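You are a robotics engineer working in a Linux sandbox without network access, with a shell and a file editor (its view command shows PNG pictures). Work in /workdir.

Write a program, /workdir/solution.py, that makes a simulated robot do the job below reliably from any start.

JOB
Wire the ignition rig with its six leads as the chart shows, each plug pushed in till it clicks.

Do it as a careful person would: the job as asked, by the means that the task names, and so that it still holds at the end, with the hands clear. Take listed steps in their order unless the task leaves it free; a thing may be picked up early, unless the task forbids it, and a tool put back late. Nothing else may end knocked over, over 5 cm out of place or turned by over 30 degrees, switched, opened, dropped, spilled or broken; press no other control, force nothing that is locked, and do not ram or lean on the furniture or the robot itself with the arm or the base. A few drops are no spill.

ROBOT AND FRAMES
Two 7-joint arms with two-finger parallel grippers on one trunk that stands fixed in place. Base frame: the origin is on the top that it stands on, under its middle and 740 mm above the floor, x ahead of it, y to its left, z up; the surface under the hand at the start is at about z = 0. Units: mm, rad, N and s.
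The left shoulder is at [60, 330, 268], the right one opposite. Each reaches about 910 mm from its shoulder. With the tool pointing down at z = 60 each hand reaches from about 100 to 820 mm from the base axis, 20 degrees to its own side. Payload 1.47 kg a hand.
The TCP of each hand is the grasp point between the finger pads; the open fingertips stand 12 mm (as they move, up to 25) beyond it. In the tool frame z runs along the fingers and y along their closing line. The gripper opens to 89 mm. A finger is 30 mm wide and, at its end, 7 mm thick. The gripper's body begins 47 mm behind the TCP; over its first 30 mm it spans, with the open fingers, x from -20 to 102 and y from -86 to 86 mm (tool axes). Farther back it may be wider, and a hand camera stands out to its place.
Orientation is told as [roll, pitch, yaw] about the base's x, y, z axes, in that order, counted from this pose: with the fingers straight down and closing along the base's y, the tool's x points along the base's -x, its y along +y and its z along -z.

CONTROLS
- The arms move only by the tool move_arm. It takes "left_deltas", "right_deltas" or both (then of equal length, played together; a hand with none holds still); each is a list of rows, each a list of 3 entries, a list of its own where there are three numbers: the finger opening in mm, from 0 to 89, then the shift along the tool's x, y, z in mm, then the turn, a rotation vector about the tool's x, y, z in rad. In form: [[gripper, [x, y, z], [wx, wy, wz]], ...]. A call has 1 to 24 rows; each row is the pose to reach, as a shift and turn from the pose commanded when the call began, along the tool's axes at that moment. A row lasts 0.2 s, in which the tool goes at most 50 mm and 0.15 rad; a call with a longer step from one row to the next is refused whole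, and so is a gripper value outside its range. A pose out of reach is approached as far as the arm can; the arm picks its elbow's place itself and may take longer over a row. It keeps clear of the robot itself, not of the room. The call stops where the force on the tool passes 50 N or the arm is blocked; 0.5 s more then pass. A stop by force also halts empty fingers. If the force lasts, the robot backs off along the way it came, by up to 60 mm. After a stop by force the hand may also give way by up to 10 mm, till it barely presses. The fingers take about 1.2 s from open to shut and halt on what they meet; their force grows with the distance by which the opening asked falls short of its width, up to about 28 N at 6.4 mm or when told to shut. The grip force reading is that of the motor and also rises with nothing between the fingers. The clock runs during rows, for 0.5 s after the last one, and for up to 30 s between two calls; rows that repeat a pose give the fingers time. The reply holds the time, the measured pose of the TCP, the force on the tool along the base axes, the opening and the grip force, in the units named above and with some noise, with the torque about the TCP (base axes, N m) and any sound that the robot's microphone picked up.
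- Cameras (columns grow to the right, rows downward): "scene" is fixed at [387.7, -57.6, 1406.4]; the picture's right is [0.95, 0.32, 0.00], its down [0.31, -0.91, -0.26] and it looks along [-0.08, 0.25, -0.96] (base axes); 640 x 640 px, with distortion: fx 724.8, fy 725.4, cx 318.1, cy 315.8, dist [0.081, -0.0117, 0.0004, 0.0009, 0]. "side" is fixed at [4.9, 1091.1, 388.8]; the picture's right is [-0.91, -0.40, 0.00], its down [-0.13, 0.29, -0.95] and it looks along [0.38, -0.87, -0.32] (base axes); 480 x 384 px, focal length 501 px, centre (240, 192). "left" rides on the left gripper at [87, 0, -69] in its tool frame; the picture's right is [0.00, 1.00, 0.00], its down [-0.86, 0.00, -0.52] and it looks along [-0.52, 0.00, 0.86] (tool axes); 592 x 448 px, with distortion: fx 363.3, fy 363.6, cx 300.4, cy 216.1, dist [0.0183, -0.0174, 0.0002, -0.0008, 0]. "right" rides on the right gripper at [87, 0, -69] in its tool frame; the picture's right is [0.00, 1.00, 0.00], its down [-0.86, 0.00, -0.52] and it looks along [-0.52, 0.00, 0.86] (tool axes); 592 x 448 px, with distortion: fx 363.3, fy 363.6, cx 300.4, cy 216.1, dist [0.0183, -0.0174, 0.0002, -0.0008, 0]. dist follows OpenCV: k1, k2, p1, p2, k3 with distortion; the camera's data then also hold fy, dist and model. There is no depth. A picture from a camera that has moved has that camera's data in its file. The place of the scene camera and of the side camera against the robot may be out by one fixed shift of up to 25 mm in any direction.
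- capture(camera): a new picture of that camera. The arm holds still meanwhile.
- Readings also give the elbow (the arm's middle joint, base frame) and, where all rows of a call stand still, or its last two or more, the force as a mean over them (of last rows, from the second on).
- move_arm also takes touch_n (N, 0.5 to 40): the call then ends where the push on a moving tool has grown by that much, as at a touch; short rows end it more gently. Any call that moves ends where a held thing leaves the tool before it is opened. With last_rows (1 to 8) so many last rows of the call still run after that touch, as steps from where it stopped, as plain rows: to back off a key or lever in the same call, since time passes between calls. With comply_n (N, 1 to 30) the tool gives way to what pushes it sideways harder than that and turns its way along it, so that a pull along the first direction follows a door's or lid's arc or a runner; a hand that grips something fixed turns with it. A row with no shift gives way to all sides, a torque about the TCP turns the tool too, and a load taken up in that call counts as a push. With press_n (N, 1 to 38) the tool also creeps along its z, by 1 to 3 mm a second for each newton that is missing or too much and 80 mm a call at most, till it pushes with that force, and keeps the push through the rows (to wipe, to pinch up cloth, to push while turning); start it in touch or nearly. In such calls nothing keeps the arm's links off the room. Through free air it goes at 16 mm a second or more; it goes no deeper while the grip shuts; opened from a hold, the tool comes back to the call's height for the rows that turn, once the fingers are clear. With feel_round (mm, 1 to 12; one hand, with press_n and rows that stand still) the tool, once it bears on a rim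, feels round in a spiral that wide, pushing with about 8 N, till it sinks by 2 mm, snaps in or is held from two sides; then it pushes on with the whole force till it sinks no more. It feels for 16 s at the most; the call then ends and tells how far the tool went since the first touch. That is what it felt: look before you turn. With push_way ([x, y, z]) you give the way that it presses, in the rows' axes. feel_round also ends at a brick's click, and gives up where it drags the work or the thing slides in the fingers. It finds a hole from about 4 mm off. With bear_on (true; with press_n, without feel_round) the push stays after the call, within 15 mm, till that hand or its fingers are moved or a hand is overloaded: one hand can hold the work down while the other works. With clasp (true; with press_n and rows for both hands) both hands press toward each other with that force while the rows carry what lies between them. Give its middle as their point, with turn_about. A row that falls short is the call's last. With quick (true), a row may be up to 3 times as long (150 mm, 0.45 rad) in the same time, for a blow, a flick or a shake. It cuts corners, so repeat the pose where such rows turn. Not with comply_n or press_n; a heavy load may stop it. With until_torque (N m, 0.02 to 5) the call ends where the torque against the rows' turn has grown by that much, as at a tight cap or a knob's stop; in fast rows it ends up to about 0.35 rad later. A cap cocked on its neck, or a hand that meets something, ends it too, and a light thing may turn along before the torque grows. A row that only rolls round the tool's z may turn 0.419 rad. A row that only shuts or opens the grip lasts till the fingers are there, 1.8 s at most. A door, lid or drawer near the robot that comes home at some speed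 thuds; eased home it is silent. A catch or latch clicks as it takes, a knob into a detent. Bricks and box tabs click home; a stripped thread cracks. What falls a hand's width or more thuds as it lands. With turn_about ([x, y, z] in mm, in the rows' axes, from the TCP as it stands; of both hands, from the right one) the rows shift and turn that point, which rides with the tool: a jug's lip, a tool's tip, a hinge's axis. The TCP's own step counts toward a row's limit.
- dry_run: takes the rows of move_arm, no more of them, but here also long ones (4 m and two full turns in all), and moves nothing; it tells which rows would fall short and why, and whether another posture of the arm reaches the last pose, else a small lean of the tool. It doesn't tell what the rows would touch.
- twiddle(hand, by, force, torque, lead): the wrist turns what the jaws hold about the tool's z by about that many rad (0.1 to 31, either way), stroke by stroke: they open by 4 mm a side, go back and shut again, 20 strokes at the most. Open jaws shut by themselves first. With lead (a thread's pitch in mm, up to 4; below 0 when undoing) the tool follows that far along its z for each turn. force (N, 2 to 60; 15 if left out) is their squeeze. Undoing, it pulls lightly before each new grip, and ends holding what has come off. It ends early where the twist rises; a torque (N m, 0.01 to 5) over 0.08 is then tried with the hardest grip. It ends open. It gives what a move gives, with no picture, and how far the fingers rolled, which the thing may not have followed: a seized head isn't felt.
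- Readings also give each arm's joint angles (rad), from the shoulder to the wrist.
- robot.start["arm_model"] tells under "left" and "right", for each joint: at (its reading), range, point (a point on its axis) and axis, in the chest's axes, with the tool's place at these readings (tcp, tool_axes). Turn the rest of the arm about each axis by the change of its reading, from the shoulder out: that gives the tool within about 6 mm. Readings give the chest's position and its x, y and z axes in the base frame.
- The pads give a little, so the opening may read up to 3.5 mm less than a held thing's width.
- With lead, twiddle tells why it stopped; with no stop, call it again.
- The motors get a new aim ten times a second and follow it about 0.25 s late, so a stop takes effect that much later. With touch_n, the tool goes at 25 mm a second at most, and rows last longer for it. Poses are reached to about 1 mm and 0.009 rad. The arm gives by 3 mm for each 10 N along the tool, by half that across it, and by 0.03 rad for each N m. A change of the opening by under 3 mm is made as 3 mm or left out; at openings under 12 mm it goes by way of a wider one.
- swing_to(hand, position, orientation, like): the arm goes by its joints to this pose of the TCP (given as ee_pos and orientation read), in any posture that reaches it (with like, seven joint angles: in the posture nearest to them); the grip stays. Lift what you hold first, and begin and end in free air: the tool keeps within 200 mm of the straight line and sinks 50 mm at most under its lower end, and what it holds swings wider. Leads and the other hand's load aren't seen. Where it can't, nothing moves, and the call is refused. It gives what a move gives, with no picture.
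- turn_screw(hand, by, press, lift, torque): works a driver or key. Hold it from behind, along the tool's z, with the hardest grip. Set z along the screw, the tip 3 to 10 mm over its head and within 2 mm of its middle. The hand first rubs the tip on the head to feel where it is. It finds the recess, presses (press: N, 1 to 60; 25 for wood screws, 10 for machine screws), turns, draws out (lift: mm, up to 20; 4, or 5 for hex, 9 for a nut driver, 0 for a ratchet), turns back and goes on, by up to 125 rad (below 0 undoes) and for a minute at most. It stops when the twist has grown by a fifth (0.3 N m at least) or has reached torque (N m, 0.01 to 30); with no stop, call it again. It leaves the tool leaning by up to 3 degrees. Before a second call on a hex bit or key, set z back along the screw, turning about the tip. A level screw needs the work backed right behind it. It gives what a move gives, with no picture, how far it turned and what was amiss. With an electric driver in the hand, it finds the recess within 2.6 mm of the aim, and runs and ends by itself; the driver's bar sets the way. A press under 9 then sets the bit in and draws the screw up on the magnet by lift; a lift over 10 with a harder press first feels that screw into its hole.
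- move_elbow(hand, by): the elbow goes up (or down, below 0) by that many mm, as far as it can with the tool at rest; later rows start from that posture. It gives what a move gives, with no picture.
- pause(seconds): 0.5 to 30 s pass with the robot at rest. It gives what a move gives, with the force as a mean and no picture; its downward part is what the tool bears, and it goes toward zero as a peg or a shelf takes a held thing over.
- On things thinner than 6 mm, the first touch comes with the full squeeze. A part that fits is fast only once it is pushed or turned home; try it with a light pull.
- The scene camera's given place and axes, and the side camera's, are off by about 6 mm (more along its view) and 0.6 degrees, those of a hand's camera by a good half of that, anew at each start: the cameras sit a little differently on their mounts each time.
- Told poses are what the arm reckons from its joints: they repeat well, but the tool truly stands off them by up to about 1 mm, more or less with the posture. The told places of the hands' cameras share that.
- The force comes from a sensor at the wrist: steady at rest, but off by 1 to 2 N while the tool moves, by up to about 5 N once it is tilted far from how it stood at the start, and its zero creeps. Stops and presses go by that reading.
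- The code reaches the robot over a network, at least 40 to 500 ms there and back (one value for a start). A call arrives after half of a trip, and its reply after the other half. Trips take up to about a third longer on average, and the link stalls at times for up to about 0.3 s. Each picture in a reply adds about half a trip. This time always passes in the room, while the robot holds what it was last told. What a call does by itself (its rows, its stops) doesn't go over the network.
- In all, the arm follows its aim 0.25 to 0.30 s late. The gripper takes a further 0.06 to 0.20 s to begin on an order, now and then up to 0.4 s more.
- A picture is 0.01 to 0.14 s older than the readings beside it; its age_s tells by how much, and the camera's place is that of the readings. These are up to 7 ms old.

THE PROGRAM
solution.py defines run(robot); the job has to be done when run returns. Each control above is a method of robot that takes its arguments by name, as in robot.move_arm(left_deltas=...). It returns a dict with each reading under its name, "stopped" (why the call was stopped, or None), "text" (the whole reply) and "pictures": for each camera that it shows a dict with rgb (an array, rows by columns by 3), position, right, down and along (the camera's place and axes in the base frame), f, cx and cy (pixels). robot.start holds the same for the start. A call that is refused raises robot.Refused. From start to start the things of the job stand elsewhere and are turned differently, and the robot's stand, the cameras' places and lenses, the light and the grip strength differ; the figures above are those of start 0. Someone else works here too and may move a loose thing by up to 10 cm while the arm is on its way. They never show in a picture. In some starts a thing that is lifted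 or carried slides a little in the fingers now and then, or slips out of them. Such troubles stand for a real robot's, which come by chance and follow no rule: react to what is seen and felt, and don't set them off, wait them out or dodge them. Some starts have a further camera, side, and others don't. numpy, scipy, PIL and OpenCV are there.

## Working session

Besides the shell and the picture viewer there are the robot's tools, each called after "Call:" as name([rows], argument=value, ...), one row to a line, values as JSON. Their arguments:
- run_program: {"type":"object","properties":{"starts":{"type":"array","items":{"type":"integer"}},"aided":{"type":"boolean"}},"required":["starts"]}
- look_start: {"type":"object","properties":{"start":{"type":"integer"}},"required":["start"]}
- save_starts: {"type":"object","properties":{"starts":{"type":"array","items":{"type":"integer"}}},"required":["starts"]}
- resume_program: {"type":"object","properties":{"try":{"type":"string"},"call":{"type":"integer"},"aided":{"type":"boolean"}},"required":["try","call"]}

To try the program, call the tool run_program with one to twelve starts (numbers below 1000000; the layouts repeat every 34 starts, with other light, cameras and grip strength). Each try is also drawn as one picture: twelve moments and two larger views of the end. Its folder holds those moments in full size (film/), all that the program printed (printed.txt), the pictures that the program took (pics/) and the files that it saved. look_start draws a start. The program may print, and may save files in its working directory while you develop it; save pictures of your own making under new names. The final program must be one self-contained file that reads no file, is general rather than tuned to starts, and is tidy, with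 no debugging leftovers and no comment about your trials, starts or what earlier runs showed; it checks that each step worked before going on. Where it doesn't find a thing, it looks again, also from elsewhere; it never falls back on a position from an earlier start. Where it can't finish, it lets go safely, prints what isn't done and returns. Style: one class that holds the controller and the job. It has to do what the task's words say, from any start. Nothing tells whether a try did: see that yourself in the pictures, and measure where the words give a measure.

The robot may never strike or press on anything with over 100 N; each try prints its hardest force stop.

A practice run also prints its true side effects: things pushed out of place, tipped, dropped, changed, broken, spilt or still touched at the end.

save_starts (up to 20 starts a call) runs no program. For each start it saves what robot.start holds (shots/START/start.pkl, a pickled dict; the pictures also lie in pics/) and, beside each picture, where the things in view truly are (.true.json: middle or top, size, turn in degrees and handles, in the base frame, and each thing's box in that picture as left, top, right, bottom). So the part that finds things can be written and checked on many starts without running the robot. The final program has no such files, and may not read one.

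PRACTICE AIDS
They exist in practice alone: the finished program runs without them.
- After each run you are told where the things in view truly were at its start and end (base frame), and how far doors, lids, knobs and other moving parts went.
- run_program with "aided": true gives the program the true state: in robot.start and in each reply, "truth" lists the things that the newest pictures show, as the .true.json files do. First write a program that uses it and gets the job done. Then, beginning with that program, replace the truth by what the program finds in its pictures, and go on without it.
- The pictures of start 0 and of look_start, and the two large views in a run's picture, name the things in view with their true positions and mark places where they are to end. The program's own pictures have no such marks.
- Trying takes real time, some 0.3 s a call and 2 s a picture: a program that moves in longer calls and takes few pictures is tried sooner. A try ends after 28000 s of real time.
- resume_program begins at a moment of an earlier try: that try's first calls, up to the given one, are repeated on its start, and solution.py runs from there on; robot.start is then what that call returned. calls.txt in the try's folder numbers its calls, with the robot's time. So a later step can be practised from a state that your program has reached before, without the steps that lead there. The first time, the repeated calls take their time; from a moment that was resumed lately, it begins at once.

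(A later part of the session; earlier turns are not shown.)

```bash
cd /workdir; cat src/p5_arms.py src/p6_look.py
```

```text
    # ------------------------------------------------- the arms and the room

    def arm_model(self, hand):
        model, chest = self.robot.start["arm_model"][hand], np.array(self.robot.start["chest position"])
        low, high = np.array(model["range"], float).T
        return Item(at=np.array(model["at"]), low=low, high=high, points=np.array(model["point"]) + chest,
                    axes=self.unit(model["axis"]), tcp=np.array(model["tcp"]) + chest,
                    tool=Rotation.from_matrix(np.array(model["tool_axes"]).T).as_matrix())

    def joints(self, hand):
        return np.array(self.state[hand + "_joint angles"], float)

    def pose(self, hand):
        """The measured place and axes (as columns) of a hand's TCP."""
        turned = Rotation.from_euler("xyz", self.state[hand + "_orientation"]).as_matrix()
        return np.array(self.state[hand + "_ee_pos"], float), turned @ TOOL_AT_REST

    def chain(self, hand, q):
        """The tool's pose and the joints' axes for one posture or an array of them."""
        model = self.models[hand]
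        turn, shift = np.broadcast_to(np.eye(3), q.shape[:-1] + (3, 3)), 0.0
        points, axes = [], []
        for i in range(7):
            points.append(turn @ model.points[i] + shift)
            axes.append(turn @ model.axes[i])
            angle, cross = (q[..., i] - model.at[i])[..., None, None], np.cross(np.eye(3), model.axes[i])
            turn = turn @ (np.eye(3) + np.sin(angle) * cross + (1 - np.cos(angle)) * (cross @ cross))
            shift = points[-1] - turn @ model.points[i]
        return Item(tcp=turn @ model.tcp + shift, tool=turn @ model.tool,
                    points=np.stack(points, -2), axes=np.stack(axes, -2))

    def follow(self, hand, q, position, tool, steps):
        """Takes postures to these poses by the least motion; also tells which got there."""
        model = self.models[hand]
        for _ in range(steps):
            arm = self.chain(hand, q)
            miss = np.concatenate([(position - arm.tcp) / 300, np.cross(arm.tool, tool, axis=-2).sum(-1) / 2], -1)
            slopes = np.concatenate([np.cross(arm.axes, arm.tcp[..., None, :] - arm.points) / 300, arm.axes], -1)
            step = slopes @ np.linalg.solve(slopes.swapaxes(-1, -2) @ slopes + 1e-3 * np.eye(6), miss[..., None])
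            step = step[..., 0] / np.maximum(abs(step).max(-2) / 0.5, 1)
            q = np.clip(q + step, model.low, model.high)
        return q, (np.linalg.norm(miss, axis=-1) < 0.02) & ((arm.tool * tool).sum((-1, -2)) > 2)

    def joint_room(self, hand, q):
        """How far a posture is from the ends of its joints and from the stretched arm."""
        model = self.models[hand]
        return np.minimum(np.minimum(q - model.low, model.high - q).min(-1), q[..., 3] - 0.55)

    def balls(self, hand, q, opening):
        """The arm (nine balls from the shoulder on) and then the hand, as centres and radii."""
        arm = self.chain(hand, q)
        shoulder, elbow, wrist = (arm.points[..., i, :] for i in (1, 3, 5))
        links = [shoulder + share * (elbow - shoulder) for share in (0, 0.35, 0.68, 1)]
        links += [wrist - back * self.models[hand].axes[0, 2] * arm.axes[..., 4, :] for back in (290, 195, 100, 0)]
        links.append(arm.tcp - 235 * arm.tool[..., 2])
        own = HAND_BALLS[:, :3] + HAND_BALLS[:, 4:] * [0, opening / 2, 0]
        centres = np.concatenate([np.stack(links, -2), arm.tcp[..., None, :] + own @ arm.tool.swapaxes(-1, -2)], -2)
        return centres, np.r_[85, 80, 75, 90, 70, 65, 65, 62, 55, HAND_BALLS[:, 3]]

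    def room_gap(self, points):
        """How far points are from the back of the bench, the chart, the mast and the arms' columns."""
        chart, wider = (np.array([135, 0, 0, np.pi / 6]), 140) if self.chart is None else (self.chart, 3)
        foot, frame = self.chart_frame(chart)
        sheet = (points - foot) @ frame.T
        beyond = np.stack([abs(sheet[..., 0]) - CHART_SIZE[0] / 2 - wider, sheet[..., 2] - 3, points[..., 2] - 275], -1)
        gaps = [BACK_X - self.to_rig(points)[..., 0], self.box_gap(beyond, -np.inf, 0)]
        gaps += [self.rod_gap(points, *rod) for rod in MAST]
        gaps += [self.rod_gap(points, model.points[0] * [1, 1, 0], model.points[0], 58) for model in self.models.values()]
        return np.min(gaps, 0)

    def cord_top(self):
        return min(max([110 if self.seated else 85] + [cord.points[:, 2].max() for cord in self.cords]), 150)

    def clearance(self, hand, q, opening, flying=False, other=None):
        """The least gap of an arm to the room, to itself and to the other arm.

        A flying hand also has to stay over the table, the rig and the cords; else the links alone."""
        centres, radii = self.balls(hand, q, opening)
        gaps = self.room_gap(centres[..., 2:, :]) - radii[2:]
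        gaps[..., 0] = np.maximum(gaps[..., 0], 30)
        low = slice(2, None if flying else 9)
        top = self.cord_top() if flying else 80
        corner = np.array([*BOARD, top]) + (40 * flying, 40 * flying, 0)
        below = np.minimum(self.box_gap(self.to_rig(centres[..., low, :]), -corner, corner),
                           centres[..., low, 2] - 50 * flying) - radii[low]
        own = np.linalg.norm(centres[..., 7:, None, :] - centres[..., None, :3, :], axis=-1) - radii[7:, None] - radii[:3]
        fellow = HANDS[hand == "left"]
        places, sizes = self.balls(fellow, self.joints(fellow) if other is None else other, WIDE_OPEN)
        apart = (centres ** 2).sum(-1)[..., None] + (places ** 2).sum(-1) - 2 * centres @ places.T
        apart = np.sqrt(np.maximum(apart, 0)) - radii[:, None] - sizes
        return np.min([gaps.min(-1), below.min(-1), own.min((-1, -2)) + 10, apart.min((-1, -2)) - 35], 0)

    def postures(self, hand, positions, tools):
        """Postures that reach these poses with the elbow up, and the index of the pose for each."""
        offset = positions - 200 * tools[..., 2] - self.models[hand].points[0]
        seeds = np.array([(-0.8 * swivel, -0.1, swivel, 2.0, roll, bend, spin)
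                          for swivel, roll, bend in ((0, 0, 1.3), (-0.6, -0.9, 1.2), (0.6, 0.9, 1.2),
                                                     (0.6, -0.9, 1.2), (-0.6, 0.9, 1.2))
                          for spin in (-2.0, 0.0, 2.0)])
        q = np.tile(seeds, (len(positions), 1, 1))
        q[..., 0] += self.models[hand].axes[0, 2] * np.arctan2(offset[:, 1], offset[:, 0])[:, None]
        index = np.repeat(np.arange(len(positions)), len(seeds))
        q, reached = self.follow(hand, q.reshape(-1, 7), positions[index], tools[index], 18)
        good = reached & (self.joint_room(hand, q) > 0.08) & (abs(q[:, 2]) < 1.6)
        q, index = q[good], index[good]
        kept = np.unique(np.c_[index, np.round(q[:, 2::2] / 0.7)], axis=0, return_index=True)[1]
        return q[kept], index[kept]

    def rehearse(self, hand, q, positions, tools, opening, flying=False, other=None):
        """Plays paths (an array of them, pose after pose) on the model.

        Returns each one's last posture, its least joint room and its least clearance."""
        room, postures = np.full(q.shape[:-1], np.inf), []
        for i in range(positions.shape[-2]):
            last, (q, reached) = q, self.follow(hand, q, positions[..., i, :], tools[..., i, :, :], 3)
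            smooth = reached & (abs(q - last).max(-1) < 0.7)
            room = np.minimum(room, np.where(smooth, self.joint_room(hand, q), -1))
            postures.append(q)
        gap, alive = np.full(room.shape, -1.0), room > 0
        gap[alive] = self.clearance(hand, np.stack(postures, -2)[alive], opening, flying, other).min(-1)
        return q, room, gap

    # -------------------------------------------------------------- moving

    def line(self, start, end, step=30.0, angle=0.11):
        """The poses of a straight move, without its start."""
        spin = Rotation.from_matrix(end[1] @ start[1].T).as_rotvec()
        count = int(np.ceil(max(np.linalg.norm(end[0] - start[0]) / step, np.linalg.norm(spin) / angle, 1)))
        return [(start[0] + (end[0] - start[0]) * t, self.turn(spin * t) @ start[1])
                for t in np.arange(1, count + 1) / count]

    def take_in(self, reply):
        self.state = reply
        self.heard += reply.get("heard", "")
        if reply.get("heard"): self.note("   heard", reply["heard"])  #DBG

    def force(self, hand):
        return np.array(self.state[hand + "_wrist_force"], float)

    def rows(self, hand, poses):
        """Poses as rows of a call; the turns run on smoothly past a half turn."""
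        position, tool = self.aim[hand]
        rows, last = [], np.zeros(3)
        for place, axes in poses:
            spin = Rotation.from_matrix(tool.T @ axes).as_rotvec()
            last = min(spin, spin - 2 * np.pi * self.unit(spin), key=lambda other: np.linalg.norm(other - last))
            rows.append([float(self.opening[hand]), ((place - position) @ tool).tolist(), last.tolist()])
        return rows

    def in_reach(self, hand, poses):
        reply = self.robot.dry_run(**{hand + "_deltas": self.rows(hand, poses)})
        if "short" in reply["text"]: self.note("   dry run:", reply["text"])  #DBG
        return "short" not in reply["text"]

    def play(self, hand, poses, opening=None, **options):
        """Moves a hand through poses that are a row apart; returns why it stopped, or None."""
        if opening is not None:
            self.opening[hand] = opening
        for first in range(0, len(poses), 24):
            rows = self.rows(hand, poses[first:first + 24])
            self.take_in(self.robot.move_arm(**{hand + "_deltas": rows}, **options))
            self.aim[hand] = poses[first + len(rows) - 1]
            reset = "commanded pose" in self.state["text"]
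            if self.state["stopped"] or reset: self.note("   stop:", [l[:90] for l in self.state["text"].split("\n") if not l.startswith(("left", "right_", "right j", "chest", "time", "heard"))], self.force(hand))  #DBG
            if self.state["stopped"] or reset:
                self.aim[hand] = self.pose(hand)
                return self.state["stopped"] or "fell short"
        return None

    def move(self, hand, *ends, step=30.0, **options):
        """Moves a hand straight to one pose after another."""
        poses = [self.aim[hand]]
        for end in ends:
            poses += self.line(poses[-1], end, step)
        return self.play(hand, poses[1:], **options)

    def shift(self, hand, by, **options):
        return self.move(hand, (self.aim[hand][0] + by, self.aim[hand][1]), **options)

    def grip(self, hand, opening):
        self.play(hand, [self.aim[hand]], opening)
        return self.state[hand + "_gripper_width"]

    def swing_gaps(self, hand, first, second):
        """The least clearance of swings from some postures to others, but for their very ends."""
        first, second = np.broadcast_arrays(first, second)
        shares = np.linspace(0, 1, 19)[:, None]
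        q = first[..., None, :] + shares * (second - first)[..., None, :]
        tcp = self.chain(hand, q).tcp
        strays = np.linalg.norm(tcp - tcp[..., :1, :] - shares * (tcp[..., -1:, :] - tcp[..., :1, :]), axis=-1).max(-1)
        sinks = tcp[..., [0, -1], 2].min(-1) - tcp[..., 2].min(-1)
        gaps = self.clearance(hand, q, self.opening[hand], flying=True)
        allowed = np.minimum(gaps[..., :1] - 3 + 200 * shares[:, 0], gaps[..., -1:] - 3 + 200 * shares[::-1, 0])
        return np.where((strays < 180) & (sinks < 40), (gaps - np.minimum(allowed, 30)).min(-1), -np.inf)

    def route(self, hand, goal):
        """Postures to swing through to reach this one, with the arm clear all the way, or None."""
        start = self.joints(hand)
        if self.swing_gaps(hand, start, goal) >= 0:
            return [goal]
        random = np.random.default_rng(0)
        vias = start + np.clip(random.uniform(-0.25, 1.25, (240, 1)) + random.normal(0, 0.12, (240, 7)), 0, 1) * (goal - start)
        folded = FOLDED + random.normal(0, 0.25, (240, 7)) + vias * [1, 0, 0, 0, 0, 0, 1]
        vias += random.uniform(0, 1, (240, 1)) * (folded - vias)
        vias = vias[(self.joint_room(hand, vias) > 0.1) & (self.clearance(hand, vias, self.opening[hand], True) > 30)]
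        nodes = np.r_[[start], vias, [goal]]
        lengths = np.linalg.norm(nodes[:, None] - nodes, axis=-1) + 1
        checked = np.zeros(len(nodes), bool)
        cost, before = np.r_[0, np.full(len(nodes) - 1, np.inf)], np.zeros(len(nodes), int)
        arrives = self.swing_gaps(hand, nodes, goal) >= 0
        for _ in range(30):
            rank = np.where(checked, np.inf, cost + lengths[:, -1] + 2 * ~arrives)
            here = np.argmin(rank)
            if not np.isfinite(rank[here]):
                break
            if arrives[here]:
                path = [goal]
                while here:
                    path, here = [nodes[here]] + path, before[here]
                return path
            checked[here] = True
            better = np.flatnonzero(cost[here] + lengths[here] < cost)
            better = better[self.swing_gaps(hand, nodes[here], nodes[better]) >= 0]
            cost[better], before[better] = cost[here] + lengths[here, better], here
        return None

    def swing(self, hand, q, pose=None):
        arm = self.chain(hand, q)
        position, tool = (arm.tcp, arm.tool) if pose is None else pose
        try:
            self.take_in(self.robot.swing_to(
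                hand=hand, position=position.tolist(), like=q.tolist(),
                orientation=Rotation.from_matrix(tool @ TOOL_AT_REST).as_euler("xyz").tolist()))
        except self.robot.Refused as refusal:
            self.note("   swing refused:", refusal)  #DBG
            return False
        self.note("   swing", hand, q.round(2), "off", (self.joints(hand) - q).round(2), self.state["stopped"] or "")  #DBG
        self.aim[hand] = self.pose(hand) if self.state["stopped"] else (position, tool)
        return not self.state["stopped"]

    def glide(self, hand, pose, like=None):
        """Takes the empty hand straight to a pose, if that is clear and ends near the posture like."""
        poses = self.line(self.aim[hand], pose, 40)
        positions, tools = map(np.array, zip(*poses))
        start = self.joints(hand)[None]
        q, room, gap = self.rehearse(hand, start, positions[None], tools[None], self.opening[hand], flying=True)
        least = self.clearance(hand, np.r_[start, q], self.opening[hand], True).min() - 3
        if room[0] < 0.05 or gap[0] < min(least, 20) or (like is not None and abs(q[0] - like).max() > 0.25):
            return False
        return self.play(hand, poses) is None

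    def travel(self, hand, q, pose=None):
        """Takes the empty hand to a posture (and exactly to its pose, if given)."""
        if pose is not None and self.glide(hand, pose, q):
            return True
        for _ in range(6):
            path = self.route(hand, q)
            if path is None or not self.swing(hand, path[0], pose if len(path) == 1 else None):
                if path is None: self.note("   no route", hand, self.joints(hand), q.round(2))  #DBG
                return False
            if len(path) == 1:
                return True
        return False

    def parking(self, hand):
        """The folded posture that keeps an arm farthest from the work."""
        q = np.tile(PARKED, (25, 1))
        q[:, 0] = np.linspace(-1.9, 1.9, 25)
        centres, radii = self.balls(hand, q, WIDE_OPEN)
        work = self.from_rig([(x, y, 400) for x in (-150, 0) for y in range(-400, 401, 100)])
        away = -(1 / np.linalg.norm(centres[:, 3:11, None] - work, axis=-1) ** 4).sum((1, 2))
        gaps = (self.room_gap(centres[:, 3:]) - radii[3:]).min(-1)
        first = np.argmin(abs(q[:, 0] - self.joints(hand)[0]) + 10 * (gaps < 30))
        open_way = [gaps[min(i, first):max(i, first) + 1].min() >= 30 for i in range(len(q))]
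        return q[np.argmax(np.where(open_way, away, -np.inf))]

    def park(self, hand):
        goal = np.r_[self.parked[hand][:6], np.clip(self.joints(hand)[6], -1.5, 1.5)]
        return abs(self.joints(hand) - goal)[:6].max() < 0.3 or self.travel(hand, goal)

    # ------------------------------------------------------------- looking

    def capture(self, camera):
        self.shots = getattr(self, "shots", 0) + 1  #DBG
        reply = self.robot.capture(camera=camera)
        self.truth = reply.get("truth", [])  #DBG
        self.heard += reply.get("heard", "")
        return self.make_view(camera, reply["pictures"][camera])

    def use(self, hand):
        """Makes this the working hand, with the other one out of its way."""
        if not self.park(HANDS[hand == "left"]):
            return False
        self.active = hand
        return True

    def look_plans(self, target, toward, distance):
        """Ways to take three pictures of a place from about this direction, the easiest first."""
        first, second = self.across(toward)
        offsets = np.array([(0, 0)] + [(r * np.cos(a), r * np.sin(a)) for r in (110, 220) for a in np.arange(6) * np.pi / 3])
        offsets, rolls = np.repeat(offsets, 8, 0), np.tile(np.arange(8) * np.pi / 4, len(offsets))
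        corners = rolls[:, None] + np.arange(3) * 2 * np.pi / 3
        spread = offsets[:, None] + 75 * self.heading(corners)[..., :2]
        eyes = target + distance * toward + spread @ [first, second]
        down = (self.heading(rolls)[:, :2] @ [first, second])[:, None]
        along = self.unit(self.unit(target - eyes) + 0.1 * down)
        right = self.unit(np.cross(down, along))
        tools = np.stack([right, np.cross(along, right), along], -1) @ CAMERA_AXES
        positions = eyes - tools @ CAMERA_IN_TOOL
        plans = []
        for hand in HANDS:
            q, index = self.postures(hand, positions[:, 0], tools[:, 0])
            other = self.parked[HANDS[hand == "left"]]
            _, room, gap = self.rehearse(hand, q, positions[index], tools[index], WIDE_OPEN, True, other)
            cost = (np.linalg.norm(offsets[index], axis=1) / 110 + 0.3 * np.linalg.norm(q - self.joints(hand), axis=1)
                    + 1.5 * (hand != self.active) + 3 * np.maximum(0.4 - room, 0) + np.maximum(50 - gap, 0) / 25)
            plans += [Item(hand=hand, q=q[i], poses=list(zip(positions[index[i]], tools[index[i]])), cost=cost[i])
                      for i in np.flatnonzero((room > 0.08) & (gap > 15))]
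        return sorted(plans, key=lambda plan: plan.cost)

    def look(self, target, toward=UP, distance=350.0, hands=HANDS):
        """Pictures of a place from one of the hands; none if it can't be seen."""
        plans = self.look_plans(np.asarray(target, float), self.unit(toward), distance)
        for plan in [plan for plan in plans if plan.hand in hands][:12:3]:
            hand = plan.hand
            self.note("look", hand, self.to_rig(target).round(), "cost %.1f" % plan.cost)  #DBG
            if not self.use(hand) or not self.travel(hand, plan.q, plan.poses[0]):
                continue
            if self.opening[hand] != WIDE_OPEN:
                self.grip(hand, WIDE_OPEN)
            views = [self.capture(hand)]
            for pose in plan.poses[1:]:
                if self.glide(hand, pose):
                    views.append(self.capture(hand))
            if len(views) > 1:
                self.refine(views)
                return views
        return []

    def calibrate(self, hands):
        """Looks at the rig, to know where it stands as this hand's camera sees it."""
        for place in ((0, 0, 40), (-30, 90, 40), (-30, -90, 40)):
            views, before = self.look(self.from_rig(place), distance=310, hands=hands), (self.rig, self.mount)
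            if views and not self.sightings:
                self.rig = max((self.search_rig(view) for view in views), key=lambda found: found[0])[1]
            for reach in (22, 6, 2):
                sightings = list(filter(None, (self.sight_marks(view, reach) for view in views)))
                self.fit_rig(self.sightings + sightings)
            self.note("rig", self.rig, [len(seen.places) for seen in sightings], self.mount)  #DBG
            if sum(len(seen.places) for seen in sightings) > 22:
                self.sightings += sightings
                return True
            self.rig, self.mount = before
        return False

    def calibrated(self, hand):
        """The number of pictures that the mount of this hand's camera is fitted to."""
        return sum(seen.view.name == hand for seen in self.sightings)

    def refine(self, views):
        """Betters the calibration with further pictures, till there are plenty."""
        if views and 0 < self.calibrated(views[0].name) < 30:
            sightings = filter(None, (self.sight_marks(view, 4) for view in views))
            self.sightings += [seen for seen in sightings if len(seen.places) > 2]
            self.fit_rig(self.sightings)
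            self.note("   refined", self.rig * [1, 1, 1, 1000], self.mount[views[0].name] * [1, 1, 1, 1000, 1000, 1000])  #DBG

    def in_sight(self, views, point):
        """Whether two of the pictures or more would show a thing at this point."""
        around = point + 18 * np.r_[np.eye(3)[:2], -np.eye(3)[:2]]
        return sum(self.sample(self.colour_maps(view, "orange").known, self.project(view, around)).min() > 0.5
                   for view in views) >= 2

    def survey(self, target, toward=UP):
        """Looks at a place and brings what is known of the plugs and cords there up to date."""
        views = self.look(target, toward)
        if views and not self.calibrated(views[0].name) and not self.calibrate([views[0].name]):
            return []
        if views:
            self.take_stock(views)
        return views

    def take_stock(self, views):
        """Finds the loose plugs and the cords in these pictures; what they can't show stays as it was known."""
        found = [plug for colour in PIN_LENGTH for plug in self.find_plugs(views, colour)
                 if self.in_sight(views, self.middle(plug))]
        for (index, plug), old in itertools.product(enumerate(found), self.loose):
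            if plug.colour == old.colour and np.linalg.norm(plug.front - old.front) < 6 and plug.axis @ old.axis > 0.98:
                vars(old).update(vars(plug))
                found[index] = old
        self.loose = found + [old for old in self.loose if not self.in_sight(views, self.middle(old))
                              and all(np.linalg.norm(self.middle(old) - self.middle(new)) > 12 for new in found)]
        joined = [(plug, self.seated[self.circuit[socket]]) for socket, plug in self.seated.items()
                  if self.circuit[socket] in self.seated]
        ends = [plug for socket, plug in self.seated.items() if self.circuit[socket] not in self.seated]
        cords = [cord for plug, other in joined if self.in_sight(views, self.middle(plug))
                 for cord in self.trace_cord(views, plug, [other])]
        for plug in ends + found:
            if self.in_sight(views, self.middle(plug)):
                others = [other for other in self.loose + ends if other is not plug and other.colour == plug.colour]
                cords += self.trace_cord(views, plug, others)
        for cord in self.cords:
            cord.score *= 0.8 if any(self.in_sight(views, self.middle(end)) for end in cord.ends) else 1
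        known = self.loose + list(self.seated.values())
        cords += [cord for cord in self.cords if all(self.holds(known, end) for end in cord.ends)]
        self.cords = []
        for cord in sorted(cords, key=lambda cord: -cord.score):
            if cord.score > 0.3 and not any(self.holds(other.ends, end) for other in self.cords for end in cord.ends):
                self.cords.append(cord)
        for plug in found: self.note("   plug", plug.colour, self.to_rig(plug.front).round(1), "az %.0f pitch %.0f" % (np.degrees(np.arctan2(plug.axis[1], plug.axis[0]) - self.rig[3]), np.degrees(np.arcsin(-plug.axis[2]))), "support %.2f" % plug.support)  #DBG
        for name, plug in self.seated.items():  #DBG
            if self.in_sight(views, self.middle(plug)): fit = self.fit_plug(views, plug.colour, plug.front, plug.axis, trust=(3, 0.05)); self.note("   seated", name, fit.front - plug.front, "%.2f" % fit.support, fit.views)  #DBG
        for cord in self.cords: self.note("   cord", [self.to_rig(end.front).round() for end in cord.ends], "score %.2f top %.0f" % (cord.score, cord.points[:, 2].max()))  #DBG
        import pickle; pickle.dump((self.rig, self.mount, self.chart, self.loose, self.seated, self.cords, {h: self.joints(h) for h in HANDS}, self.circuit, self.failures), open("stock_%03d.pkl" % self.shots, "wb"))  #DBG

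    @staticmethod
    def holds(things, thing):
        return any(thing is other for other in things)
```

```bash
cd /workdir; ls runs; grep -n "RESULT\|SLID\|NO PLAN\|inspect" runs/009_start31/printed.txt; grep -n "RESULT\|SLID\|NO PLAN\|inspect" runs/009_start16/printed.txt
```

```text
003_start0
004_start0
005_start0
006_start10
006_start16
006_start31
006_start5
007_start16
007_start31
007_start5
008_start0
008_start16
008_start31
008_start5
009_start16
009_start31
37:  71.5 RESULT B True 13.1
68: 137.4 RESULT 1 True 13.1
109: 219.0 RESULT A True 7.1
141: 277.4 RESULT 2 True 13.1
171: 342.3 RESULT battery True 13.1
189: 396.0 RESULT None True 13.1
214: 452.4 RESULT 3V True 13.1
252: 525.8 RESULT C True 12.9
287: 600.5 RESULT None False 13.1
306: 657.2 RESULT None True 13.1
346: 726.0 RESULT 4 True 13.1
390: 805.1 RESULT D True 12.9
407: 855.7 RESULT None True 13.1
444: 922.4 RESULT 3 True 13.1
494:1009.1 RESULT switch False 8.1
516:1057.3    SLID
545:1113.3 RESULT switch False 14.0
561:1167.9    SLID
591:1218.9 RESULT switch False 14.0
616:1286.6 RESULT switch True 12.9
642:1342.3 RESULT SW True 12.9
653:1376.7    inspect B [-0.15 -0.02  0.65] 0.97 3
654:1376.7    inspect 1 [-0.46 -0.39  0.13] 0.85 3
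655:1376.7    inspect A [-0.6  -0.27  2.86] 0.91 3
656:1376.7    inspect 2 [-0.54 -0.17  1.3 ] 0.85 3
657:1376.7    inspect battery [-1.3  -0.69  1.27] 0.00 0
658:1376.7    inspect 3V [-0.53 -0.32  0.55] 0.88 3
659:1376.7    inspect C [-0.25 -0.71  2.68] 0.90 3
660:1376.7    inspect 4 [-0.13 -0.41 -0.42] 0.89 3
661:1376.7    inspect D [-0.22 -0.32 -0.35] 0.81 3
662:1376.7    inspect 3 [-0.55 -0.42 -0.28] 0.89 3
663:1376.7    inspect switch [-0.11 -0.71  0.01] 0.00 0
664:1376.7    inspect SW [-0.75 -0.94  2.77] 0.65 3
45:  64.8 RESULT B True 12.8
81: 136.3 RESULT None True 13.2
124: 215.3 RESULT 1 False 7.9
157: 267.7 RESULT 1 True 13.2
187: 337.3 RESULT A True 13.2
204: 381.1 RESULT None True 12.8
234: 437.3 RESULT 2 True 12.8
251: 486.5 RESULT None True 12.8
277: 542.4 RESULT battery True 13.2
289: 585.9 RESULT None True 12.8
315: 639.3 RESULT 3V True 12.8
353: 706.0 RESULT C True 12.8
393: 767.1 RESULT 4 True 13.2
424: 822.8 RESULT D True 13.2
443: 865.8    SLID
482: 920.5 RESULT 3 False 8.4
547:1004.5 NO PLAN ('orange', 'D', '3') 1
569:1051.6 RESULT switch True 13.2
597:1105.8 RESULT SW True 12.8
608:1137.3    inspect B [ 0.86  0.36 -0.57] 0.78 3
609:1137.3    inspect 1 [ 0.83  0.23 -1.13] 0.75 3
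610:1137.3    inspect A [ 0.51  0.74 -0.57] 0.82 3
611:1137.3    inspect 2 [ 0.59  0.   -0.28] 0.60 3
612:1137.3    inspect battery [-0.16  1.46 -0.35] 0.72 2
613:1137.3    inspect 3V [0.39 0.31 0.21] 0.87 3
614:1137.3    inspect C [ 0.76  0.04 -0.57] 0.90 3
615:1137.3    inspect 4 [-0.26  0.12 -0.32] 0.91 3
616:1137.3    inspect D [-0.01  0.36 -0.41] 0.87 3
617:1137.3    inspect switch [-0.39 -0.34 -0.59] 0.83 2
618:1137.3    inspect SW [-0.35 -0.02  0.57] 0.93 3
619:1137.3 NO PLAN ('orange', 'D', '3') 1
624:1152.6    inspect B [ 1.18  0.29 -1.72] 0.77 3
625:1152.6    inspect 1 [ 1.18  0.18 -2.23] 0.75 3
626:1152.6    inspect A [ 1.03  1.34 -2.47] 0.80 3
627:1152.6    inspect 2 [ 0.65 -0.34 -1.03] 0.62 3
628:1152.6    inspect battery [-0.15  1.3  -0.23] 0.58 2
629:1152.6    inspect 3V [ 0.73  0.28 -1.04] 0.87 3
630:1152.6    inspect C [ 1.57 -0.06 -1.67] 0.90 3
631:1152.6    inspect 4 [-0.04  0.12  0.37] 0.89 3
632:1152.6    inspect D [-0.1   0.23  0.5 ] 0.87 3
633:1152.6    inspect switch [-0.55 -0.42  0.41] 0.78 2
634:1152.6    inspect SW [-0.03  0.04  0.91] 0.93 3
```

```bash
cd /workdir; grep -v "   plug \|   cord \|refined\|   swing\|   seated" runs/009_start31/printed.txt | cut -c1-200 | sed -n 1,215p
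```

```text
   0.0 look left [ 0.  0. 40.] cost 1.8
   9.2 rig [329.39 250.65  -0.28   0.  ] [25, 19, 20] {'left': array([ 0.49,  0.44,  3.12, -0.  ,  0.01, -0.  ]), 'right': array([0., 0., 0., 0., 0., 0.])}
   9.2 look left [240.  -0. 135.] cost 0.6
  16.2 chart 0.8413080361733838 [153.7   52.37   0.01   0.55] {'4': 'C', '3': 'D', '1': 'B', '2': 'A'}
  16.2 look left [ 60. 310.   0.] cost 0.4
  24.7 plan left orange [ 42. 260.   7.] to B slant 35 lean 0 twist 0 back 22 height 110 cost 0.8 (hold 0.6)
  41.0    seen 45 [ 0.2  -0.   -0.84] [ 0.   -0.14] support 0.90 2 pic 11
  43.4    seen 14 [ 0.03  0.   -0.02] [-0.   -0.07] support 0.93 3 pic 12
  46.7    at plug [0.42 0.19 0.16] [0.2 0.  0.2]
  48.3    width 12.9 27.5
  56.4    in hand [ 0.14 -0.32 -0.07] [-0.88  0.4 ] support 0.69 12.9 pic 13 ('truth', array([-0.51, -0.02,  0.42]), 1, 0)
  58.0    in hand [ 0.13 -0.88  0.25] [-1.46  0.33] support 0.71 12.9 pic 14 ('truth', array([-0.35,  0.04,  0.32]), 1, 0)
  60.5    in hand [ 0.19 -0.75  0.57] [-2.84  0.24] support 0.68 12.9 pic 15 ('truth', array([-0.35,  0.75,  0.  ]), 1, 0)
  60.5    socket [ 0.1  -0.17 -0.07] 6 marks, off [0.3 0.4 0.1 0.2 0.2 0.2]
  65.8    stop: ['stopped in row 16 (left hand): the force on the tool changed by as much as was asked; the '] [ 0.2  0.2 -0.3]
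  65.8    probe (0, 0) depth 8.6 [ 0.3  0.1 -0.1]
  66.8    press 4.3 [-0.9 -0.2  3.2]
  67.8    press 3.8 [-2.5  0.5  8.6]
  68.7    press 3.1 [-2.5  1.1 11.7]
  69.6    press 2.9 [-2.1  0.2 12.6]
  70.6    heard snap
  70.6    press -0.6 [-0.5  1.2  8.1]
  71.5 RESULT B True 13.1
  77.7 look left [ 10. 143.  21.] cost 0.6
  87.0 plan left orange [-18. 239.   7.] to 1 slant 35 lean 0 twist -60 back 22 height 110 cost 0.8 (hold 0.4)
 106.2    seen 45 [-0.01  0.4   0.1 ] [-1.67 -0.  ] support 0.89 2 pic 20
 108.5    seen 14 [ 0.23 -0.25 -0.06] [ 1.4  -0.07] support 0.92 3 pic 21
 111.8    at plug [ 0.24 -0.27 -0.06] [-0.3 -0.2  0.3]
 113.1    width 13.1 27.8
 121.1    in hand [-0.11  0.02 -0.17] [ 0.49 -0.97] support 0.65 13.1 pic 22 ('truth', array([ 0.13, -0.82, -0.22]), 1, 0)
 122.7    in hand [-0.23  0.18 -0.01] [ 0.55 -0.97] support 0.62 13.1 pic 23 ('truth', array([-0.57, -1.08, -0.07]), 1, 0)
 125.3    in hand [-0.4   0.88 -0.04] [ 1.37 -0.91] support 0.58 13.1 pic 24 ('truth', array([-0.48, -0.6 , -0.54]), 1, 0)
 125.3    socket [ 0.25 -0.29  0.28] 23 marks, off [0.4 0.7 0.2 0.4 0.1 0.4 0.1 0.4 0.3 0.7 0.3 0.5 0.3 0.5 0.3 0.5 1.  0.4 0.7 0.4 0.5 0.4 0.5]
 130.7    stop: ['stopped in row 16 (left hand): the force on the tool changed by as much as was asked; the '] [ 0.3 -0.3 -0.4]
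 130.7    probe (0, 0) depth 8.9 [ 0.5  -0.38  0.12]
 131.6    press 4.0 [-0.8 -0.2  3.4]
 132.6    press 4.0 [-1.4 -1.3  7. ]
 133.5    press 3.3 [-2.7 -0.3 11.3]
 134.5    press 2.5 [-2.4  0.3 13.8]
 135.5    press 0.2 [-1.2  0.1  7.9]
 136.4    heard snap
 136.4    press -1.2 [-1.4  0.5  8.2]
 137.4 RESULT 1 True 13.1
 143.4 look left [-34. 149.  21.] cost 0.6
 151.7 plan left orange [ 77. 249.   7.] to A slant 35 lean -0 twist 10 back 22 height 110 cost 0.5 (hold 0.5)
 169.4    seen 45 [-0.1   0.   -0.09] [-0.    0.12] support 0.91 2 pic 29
 171.7    seen 14 [ 0.06 -0.    0.06] [ 0.   -0.13] support 0.92 3 pic 30
 175.0    at plug [ 0.66 -0.28 -0.34] [ 0.1 -0.1 -0.1]
 176.6    width 13.1 28.1
 184.5    in hand [ 0.32 -0.5   0.69] [-2.77  0.43] support 0.69 13.1 pic 31 ('truth', array([0.63, 0.5 , 0.23]), 1, 0)
 186.1    in hand [ 0.36 -0.95  0.84] [-2.4   0.42] support 0.65 13.1 pic 32 ('truth', array([0.73, 0.57, 0.35]), 1, 0)
 188.7    in hand [ 0.06 -0.5   0.56] [-1.89  0.41] support 0.59 13.1 pic 33 ('truth', array([0.33, 0.19, 0.55]), 1, 0)
 188.7    socket [-0.67 -0.07  0.22] 9 marks, off [0.3 0.3 0.6 0.4 0.7 0.1 0.2 0.7 0.3]
 193.3    stop: ['stopped in row 12 (left hand): the force on the tool changed by as much as was asked; the '] [-0.1  0.2 -2.5]
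 193.3    probe (0, 0) depth 5.3 [ 2.2  -0.1  -0.03]
 194.3    press 7.5 [-1.1  0.1  2.9]
 195.2    press 5.8 [-0.8  0.2  2.6]
 196.2    press 5.1 [-1.6 -0.2  4.7]
 197.1    press 4.4 [-2.4  0.   7.8]
 198.1    press 4.1 [-1.2  0.6 10.1]
 199.2    press 3.1 [-1.5  0.7 11.9]
 200.1    press 2.7 [-2.4  0.2 15. ]
 201.1    press 0.9 [-2.5 -0.1 15.1]
 202.0    press 0.1 [-2.5  0.2 17.9]
 202.9    press -0.1 [-3.5 -1.3 21.8]
 208.7    shoulder width 8.1 [0.3 0.  0. ]
 212.3    shoulder at 1.9 8.5 [-0.6  0.1  3.6]
 213.9    press 6.7 [-1.1  0.5  9.6]
 214.8    press 6.6 [-3.4 -0.7 13.4]
 215.8    press 6.6 [-3.9  0.6 19. ]
 216.8    press 6.0 [-5.   0.9 21.7]
 217.7    heard snap
 217.7    press 5.5 [-3.5  0.1 23.1]
 217.7    shoulder end 0.5 7.6 [-3.5  0.1 23.1]
 219.0 RESULT A True 7.1
 224.6 look left [ 70. 200.  27.] cost 0.5
 232.9 plan left orange [125. 247.   7.] to 2 slant 45 lean 0 twist -50 back 24 height 110 cost 1.4 (hold 0.9)
 245.8    seen 45 [-0.17 -0.   -0.03] [ 0.   -0.04] support 0.93 2 pic 39
 248.2    seen 14 [-0.1   0.    0.06] [0.   0.04] support 0.94 3 pic 40
 251.6    at plug [-0.32  0.01  0.27] [0.  1.1 0.3]
 252.9    width 13.1 28.2
 260.9    in hand [0.04 0.18 0.65] [-0.01  0.11] support 0.66 13.1 pic 41 ('truth', array([ 0.54,  0.05, -0.37]), 0, 0)
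 262.4    in hand [-0.19  0.25  0.47] [0.76 0.  ] support 0.67 13.1 pic 42 ('truth', array([-0.31,  0.25, -0.26]), 0, 0)
 265.0    in hand [ 0.45 -0.11  1.23] [-0.54  0.06] support 0.60 13.1 pic 43 ('truth', array([0.99, 0.26, 0.56]), 0, 0)
 265.0    socket [-1.2  -0.29  0.26] 19 marks, off [0.1 0.2 0.1 0.2 0.2 0.2 0.1 0.2 0.4 0.3 0.6 0.4 0.4 0.1 0.3 0.1 0.3 0.4 0.6]
 269.6    stop: ['stopped in row 13 (left hand): the force on the tool changed by as much as was asked; the '] [ 0.   0.  -3.2]
 269.6    probe (0, 0) depth 6.3 [ 2.8  -0.02 -0.14]
 270.6    press 6.6 [0.1 0.1 2.8]
 271.6    press 5.6 [-0.2  0.5  2.8]
 272.6    press 4.7 [-0.7  0.9  5. ]
 273.5    press 4.1 [-0.6  0.7  8. ]
 274.5    press 3.4 [-0.4 -0.5 11.5]
 275.4    press 2.4 [-1.4 -1.  12.4]
 276.4    heard snap
 276.4    press -0.2 [-0.6 -0.7  8. ]
 277.4 RESULT 2 True 13.1
 284.0 look left [ 41. 121.  21.] cost 0.8
 293.4 plan left red [-99. 247.   7.] to battery slant 35 lean 0 twist 160 back 22 height 170 cost 1.8 (hold 0.5)
 306.7    seen 45 [-0.25 -0.    0.02] [ 0.   -0.46] support 0.88 2 pic 48
 309.1    seen 14 [ 0.02 -0.   -0.06] [-0.    0.01] support 0.89 3 pic 49
 312.3    at plug [-0.33 -0.42 -0.34] [0.6 0.1 0.3]
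 313.7    width 12.9 27.7
 324.8    in hand [0.6  0.06 0.46] [-0.07  0.84] support 0.68 13.1 pic 50 ('truth', array([ 0.94, -0.63, -0.34]), 1, 0)
 329.0    in hand [0.49 0.57 0.7 ] [-0.31  0.83] support 0.63 13.1 pic 51 ('truth', array([ 0.55,  0.07, -0.12]), 1, 0)
 331.5    in hand [0.31 0.91 0.75] [1.5  0.74] support 0.61 13.1 pic 52 ('truth', array([ 0.25, -0.73,  0.6 ]), 1, 0)
 331.5    socket [ 0.41 -0.28 -0.19] 4 marks, off [0.1 0.5 0.6 0.1]
 335.5    stop: ['stopped in row 10 (left hand): the force on the tool changed by as much as was asked; the '] [ 0.3 -1.1 -0.3]
 335.5    probe (0, 0) depth 2.4 [ 0.1  -0.73  0.05]
 336.4    press 0.5 [-0.8 -0.8  3.1]
 337.4    press -0.1 [ 0.5 -0.1  6.9]
 338.4    press 4.5 [ 0.5 -0.4  8.4]
 339.4    press 4.0 [ 0.3 -0.7 11.2]
 340.3    press 3.3 [-0.1 -1.2 14.2]
 341.3    heard snap
 341.3    press 0.0 [0.3 0.  8.2]
 342.3 RESULT battery True 13.1
 348.9 look left [-91. 212.  21.] cost 0.8
 360.0 plan left red [-152.  217.    7.] to [ -0. 400.   9.] slant 90 lean -0 twist -31 back 33 height 50 cost 4.9 (hold 0.4)
 377.3    seen 45 [0.14 0.13 0.47] [3.61 0.72] support 0.85 2 pic 57
 380.6    seen 14 [-0.02  0.   -0.2 ] [ 0.15 -0.15] support 0.85 3 pic 58
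 383.9    at plug [-0.02  0.79  0.66] [ 0.2 -0.3  0.3]
 385.4    width 13.1 27.8
 396.0 RESULT None True 13.1
 403.8 look left [-24. 270.  18.] cost 0.5
 412.4 plan left red [  3. 392.   7.] to 3V slant 35 lean 0 twist -80 back 22 height 129 cost 2.0 (hold 0.5)
 421.0    seen 45 [0.54 0.   0.1 ] [-0.  0.] support 0.86 2 pic 63
 423.4    seen 14 [ 0.03  0.   -0.09] [ 0.   -0.03] support 0.86 3 pic 64
 426.9    at plug [ 0.02  0.45 -0.24] [-0.1  0.9 -0.2]
 428.3    width 12.9 28.3
 436.4    in hand [-0.25 -0.6  -0.26] [-0.57 -0.32] support 0.65 13.1 pic 65 ('truth', array([ 0.14, -0.97, -0.24]), 0, 0)
 438.8    in hand [-0.5  -0.27  0.12] [ 0.01 -0.46] support 0.64 13.1 pic 66 ('truth', array([-0.08, -0.09, -0.19]), 0, 0)
 441.4    in hand [-0.34 -0.33  0.42] [2.33 0.12] support 0.30 13.1 pic 67 ('truth', array([ 0.22, -0.28, -0.31]), 0, 0)
 441.4    socket [-0.22 -0.57  0.34] 4 marks, off [0.2 0.3 0.1 0.1]
 445.6    stop: ['stopped in row 11 (left hand): the force on the tool changed by as much as was asked; the '] [ 0.3 -1.  -1.6]
 445.6    probe (0, 0) depth 3.4 [1.5  0.08 0.21]
 446.5    press 4.4 [-0.7  0.   2.7]
 447.5    press 4.1 [-1.1  0.1  5.2]
 448.5    press 3.3 [-0.5  0.1  9.9]
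 449.5    press 2.9 [-1.1  2.  11.1]
 450.4    press 2.3 [-1.1  0.1 14.2]
 451.4    heard snap
 451.4    press -1.0 [ 0.4 -0.4  7.8]
 452.4 RESULT 3V True 13.1
 458.6 look left [-17. 232.  21.] cost 0.7
 469.8 look left [  60. -310.    0.] cost 0.5
 480.8 plan left orange [   6. -273.    7.] to C slant 45 lean 0 twist 20 back 24 height 110 cost 1.1 (hold 0.8)
 493.2    seen 45 [ 0.27 -0.   -0.14] [ 0.   -0.03] support 0.93 2 pic 75
 495.6    seen 14 [-0.1   0.    0.04] [-0.    0.02] support 0.94 3 pic 76
 498.8    at plug [0.14 0.22 0.37] [ 0.3  0.3 -0.2]
 500.4    width 12.9 28.0
 508.3    in hand [-0.04  1.26  0.72] [0.94 0.3 ] support 0.63 13.1 pic 77 ('truth', array([-0.3 ,  0.17, -0.58]), 1, 0)
 509.8    in hand [-0.02  1.64  0.55] [1.16 0.37] support 0.67 13.1 pic 78 ('truth', array([ 0.35, -0.58, -0.54]), 1, 0)
 512.3    in hand [-0.09  0.92  0.38] [1.02 0.39] support 0.62 13.1 pic 79 ('truth', array([-0.35,  0.11, -0.78]), 1, 0)
 512.3    socket [ 0.41 -0.01  0.57] 6 marks, off [0.3 0.3 0.  0.3 0.2 0.3]
 517.1    stop: ['stopped in row 13 (left hand): the force on the tool changed by as much as was asked; the '] [ 0.5 -0.7 -2.6]
 517.1    probe (0, 0) depth 6.6 [ 2.7  -0.31 -0.07]
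 518.1    press 6.3 [-1.5  0.6  2.6]
 519.1    press 5.3 [-2.   0.9  3. ]
 520.0    press 4.8 [-2.4  0.7  4.7]
 521.0    press 3.9 [-1.6 -1.6  7.2]
 521.9    press 3.3 [-2.7  1.3 10.7]
 522.9    press 2.9 [-1.8 -0.2 12.4]
 523.9    press 1.8 [-1.6 -2.  10.9]
 524.9    heard snap
 524.9    press -1.4 [-0.2 -0.3  8.7]
 525.8 RESULT C True 12.9
 532.5 look left [  -5. -141.   20.] cost 0.6
 540.7 plan left orange [ -42. -202.   24.] to [  80. -320.    9.] slant 70 lean 0 twist -108 back 22 height 110 cost 5.1 (hold 1.2)
 560.4 plan right orange [ -42. -202.   24.] to [-200. -360.    9.] slant 70 lean 0 twist 102 back 22 height 110 cost 5.9 (hold 1.2)
 562.3 look right [ 0.  0. 40.] cost 2.7
 569.4 rig [330.39 250.53  -0.75   0.  ] [17, 16, 17] {'left': array([ 1.55,  0.72,  3.54, -0.  ,  0.01,  0.  ]), 'right': array([-0.24,  2.57, -0.54,  0.  ,  0.  ,  0.  ])}
 580.9    seen 45 [ 0.86 -2.14  0.63] [-3.48 -0.96] support 0.75 2 pic 87
 583.3    seen 14 [-0.25 -1.06  0.08] [-2.96  0.08] support 0.73 3 pic 88
 586.8    stop: ['stopped in row 6 (right hand): the force on the tool changed by as much as was asked; the '] [-0.1 -1.8  1. ]
 586.8    at plug [ 1.12 -1.39  1.92] [-0.1 -1.8  1. ]
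 588.4    width 12.9 28.0
 600.5    stop: ['stopped in row 9 (right hand): the force on the tool changed by as much as was asked; the '] [ 9.1 11.2  1.7]
 600.5 RESULT None False 13.1
 612.8    stop: ['stopped in row 8 (right hand): the force on the tool changed by as much as was asked; the '] [ 0.  -0.2  0.3]
 620.7 look right [ -41. -219.   14.] cost 0.3
 628.2 plan right orange [ -42. -229.   14.] to [ -80. -320.    9.] slant -70 lean 0 twist 19 back 14 height 50 cost 5.7 (hold 3.2)
 642.8    seen 45 [ 1.34 -1.38  0.26] [-2.06 -0.01] support 0.84 2 pic 93
 645.1    seen 14 [-0.3   0.35 -0.02] [-0.52 -0.03] support 0.85 3 pic 94
 648.3    at plug [-0.02 -0.47  0.27] [ 0.3 -2.1  1.1]
 649.9    width 13.1 27.8
 657.2 RESULT None True 13.1
 665.0 look right [ -28. -181.   19.] cost 0.5
 673.8 plan right orange [ -84. -306.    7.] to 4 slant 35 lean 0 twist 30 back 22 height 110 cost 0.3 (hold 0.0)
 688.5    seen 45 [-0.93  0.49  1.1 ] [-3.74  0.46] support 0.92 2 pic 99
 690.8    seen 14 [ 0.57 -0.58  0.02] [ 4.12 -0.08] support 0.92 3 pic 100
 694.1    at plug [ 0.07 -0.47  0.28] [ 0.2 -0.1 -0.1]
 695.4    width 13.6 28.3
 703.3    in hand [-0.9   0.16  1.23] [ 2.69 -0.46] support 0.60 13.6 pic 101 ('truth', array([ 0.21,  0.25, -0.19]), 2, 0)
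 704.9    in hand [-0.28  0.75  0.82] [ 2.71 -0.51] support 0.59 13.6 pic 102 ('truth', array([-0.09,  0.86,  0.  ]), 2, 0)
 707.5    in hand [-0.83  0.05  0.71] [ 2.27 -0.44] support 0.58 13.6 pic 103 ('truth', array([-0.29,  0.89, -0.5 ]), 2, 0)
 707.5    socket [-0.62  1.37  0.71] 19 marks, off [0.4 0.4 0.4 0.3 0.5 0.5 0.1 0.  0.1 0.4 0.3 0.4 0.4 0.2 0.3 0.2 0.1 0.2 0.1]
 712.7    stop: ['stopped in row 16 (right hand): the force on the tool changed by as much as was asked; the'] [ 0.7  1.1 -2.4]
 712.7    probe (0, 0) depth 7.3 [ 2.5 -1.   0.3]
 713.7    press 6.0 [ 0.8  0.5 -1.1]
 714.6    press 5.3 [ 0.2 -0.9  2.9]
 715.6    press 5.1 [ 1.2 -0.4  3.5]
 716.5    press 4.1 [ 1.  -1.1  5.5]
 717.5    press 3.8 [ 0.9 -1.8  6.5]
 718.4    press 3.5 [-0.5 -4.3 10.3]
 719.3    press 3.3 [ 0.  -4.2 11.8]
 720.3    press 3.0 [-0.7 -3.7 12.9]
 721.2    press 2.7 [-0.1 -2.8 13.7]
 722.2    press 2.4 [-0.5 -4.4 15.9]
 723.1    press 1.9 [-1.5 -4.6 18.8]
 724.1    press 1.6 [-0.6 -3.2 19.7]
 725.1    heard snap
 725.1    press -2.9 [ 0.9  1.2 11.2]
 726.0 RESULT 4 True 13.1
 732.2 look right [ -76. -182.   20.] cost 0.6
 740.8 plan right orange [ 230. -234.    7.] to D slant 35 lean 0 twist 50 back 22 height 110 cost 0.7 (hold 0.5)
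```

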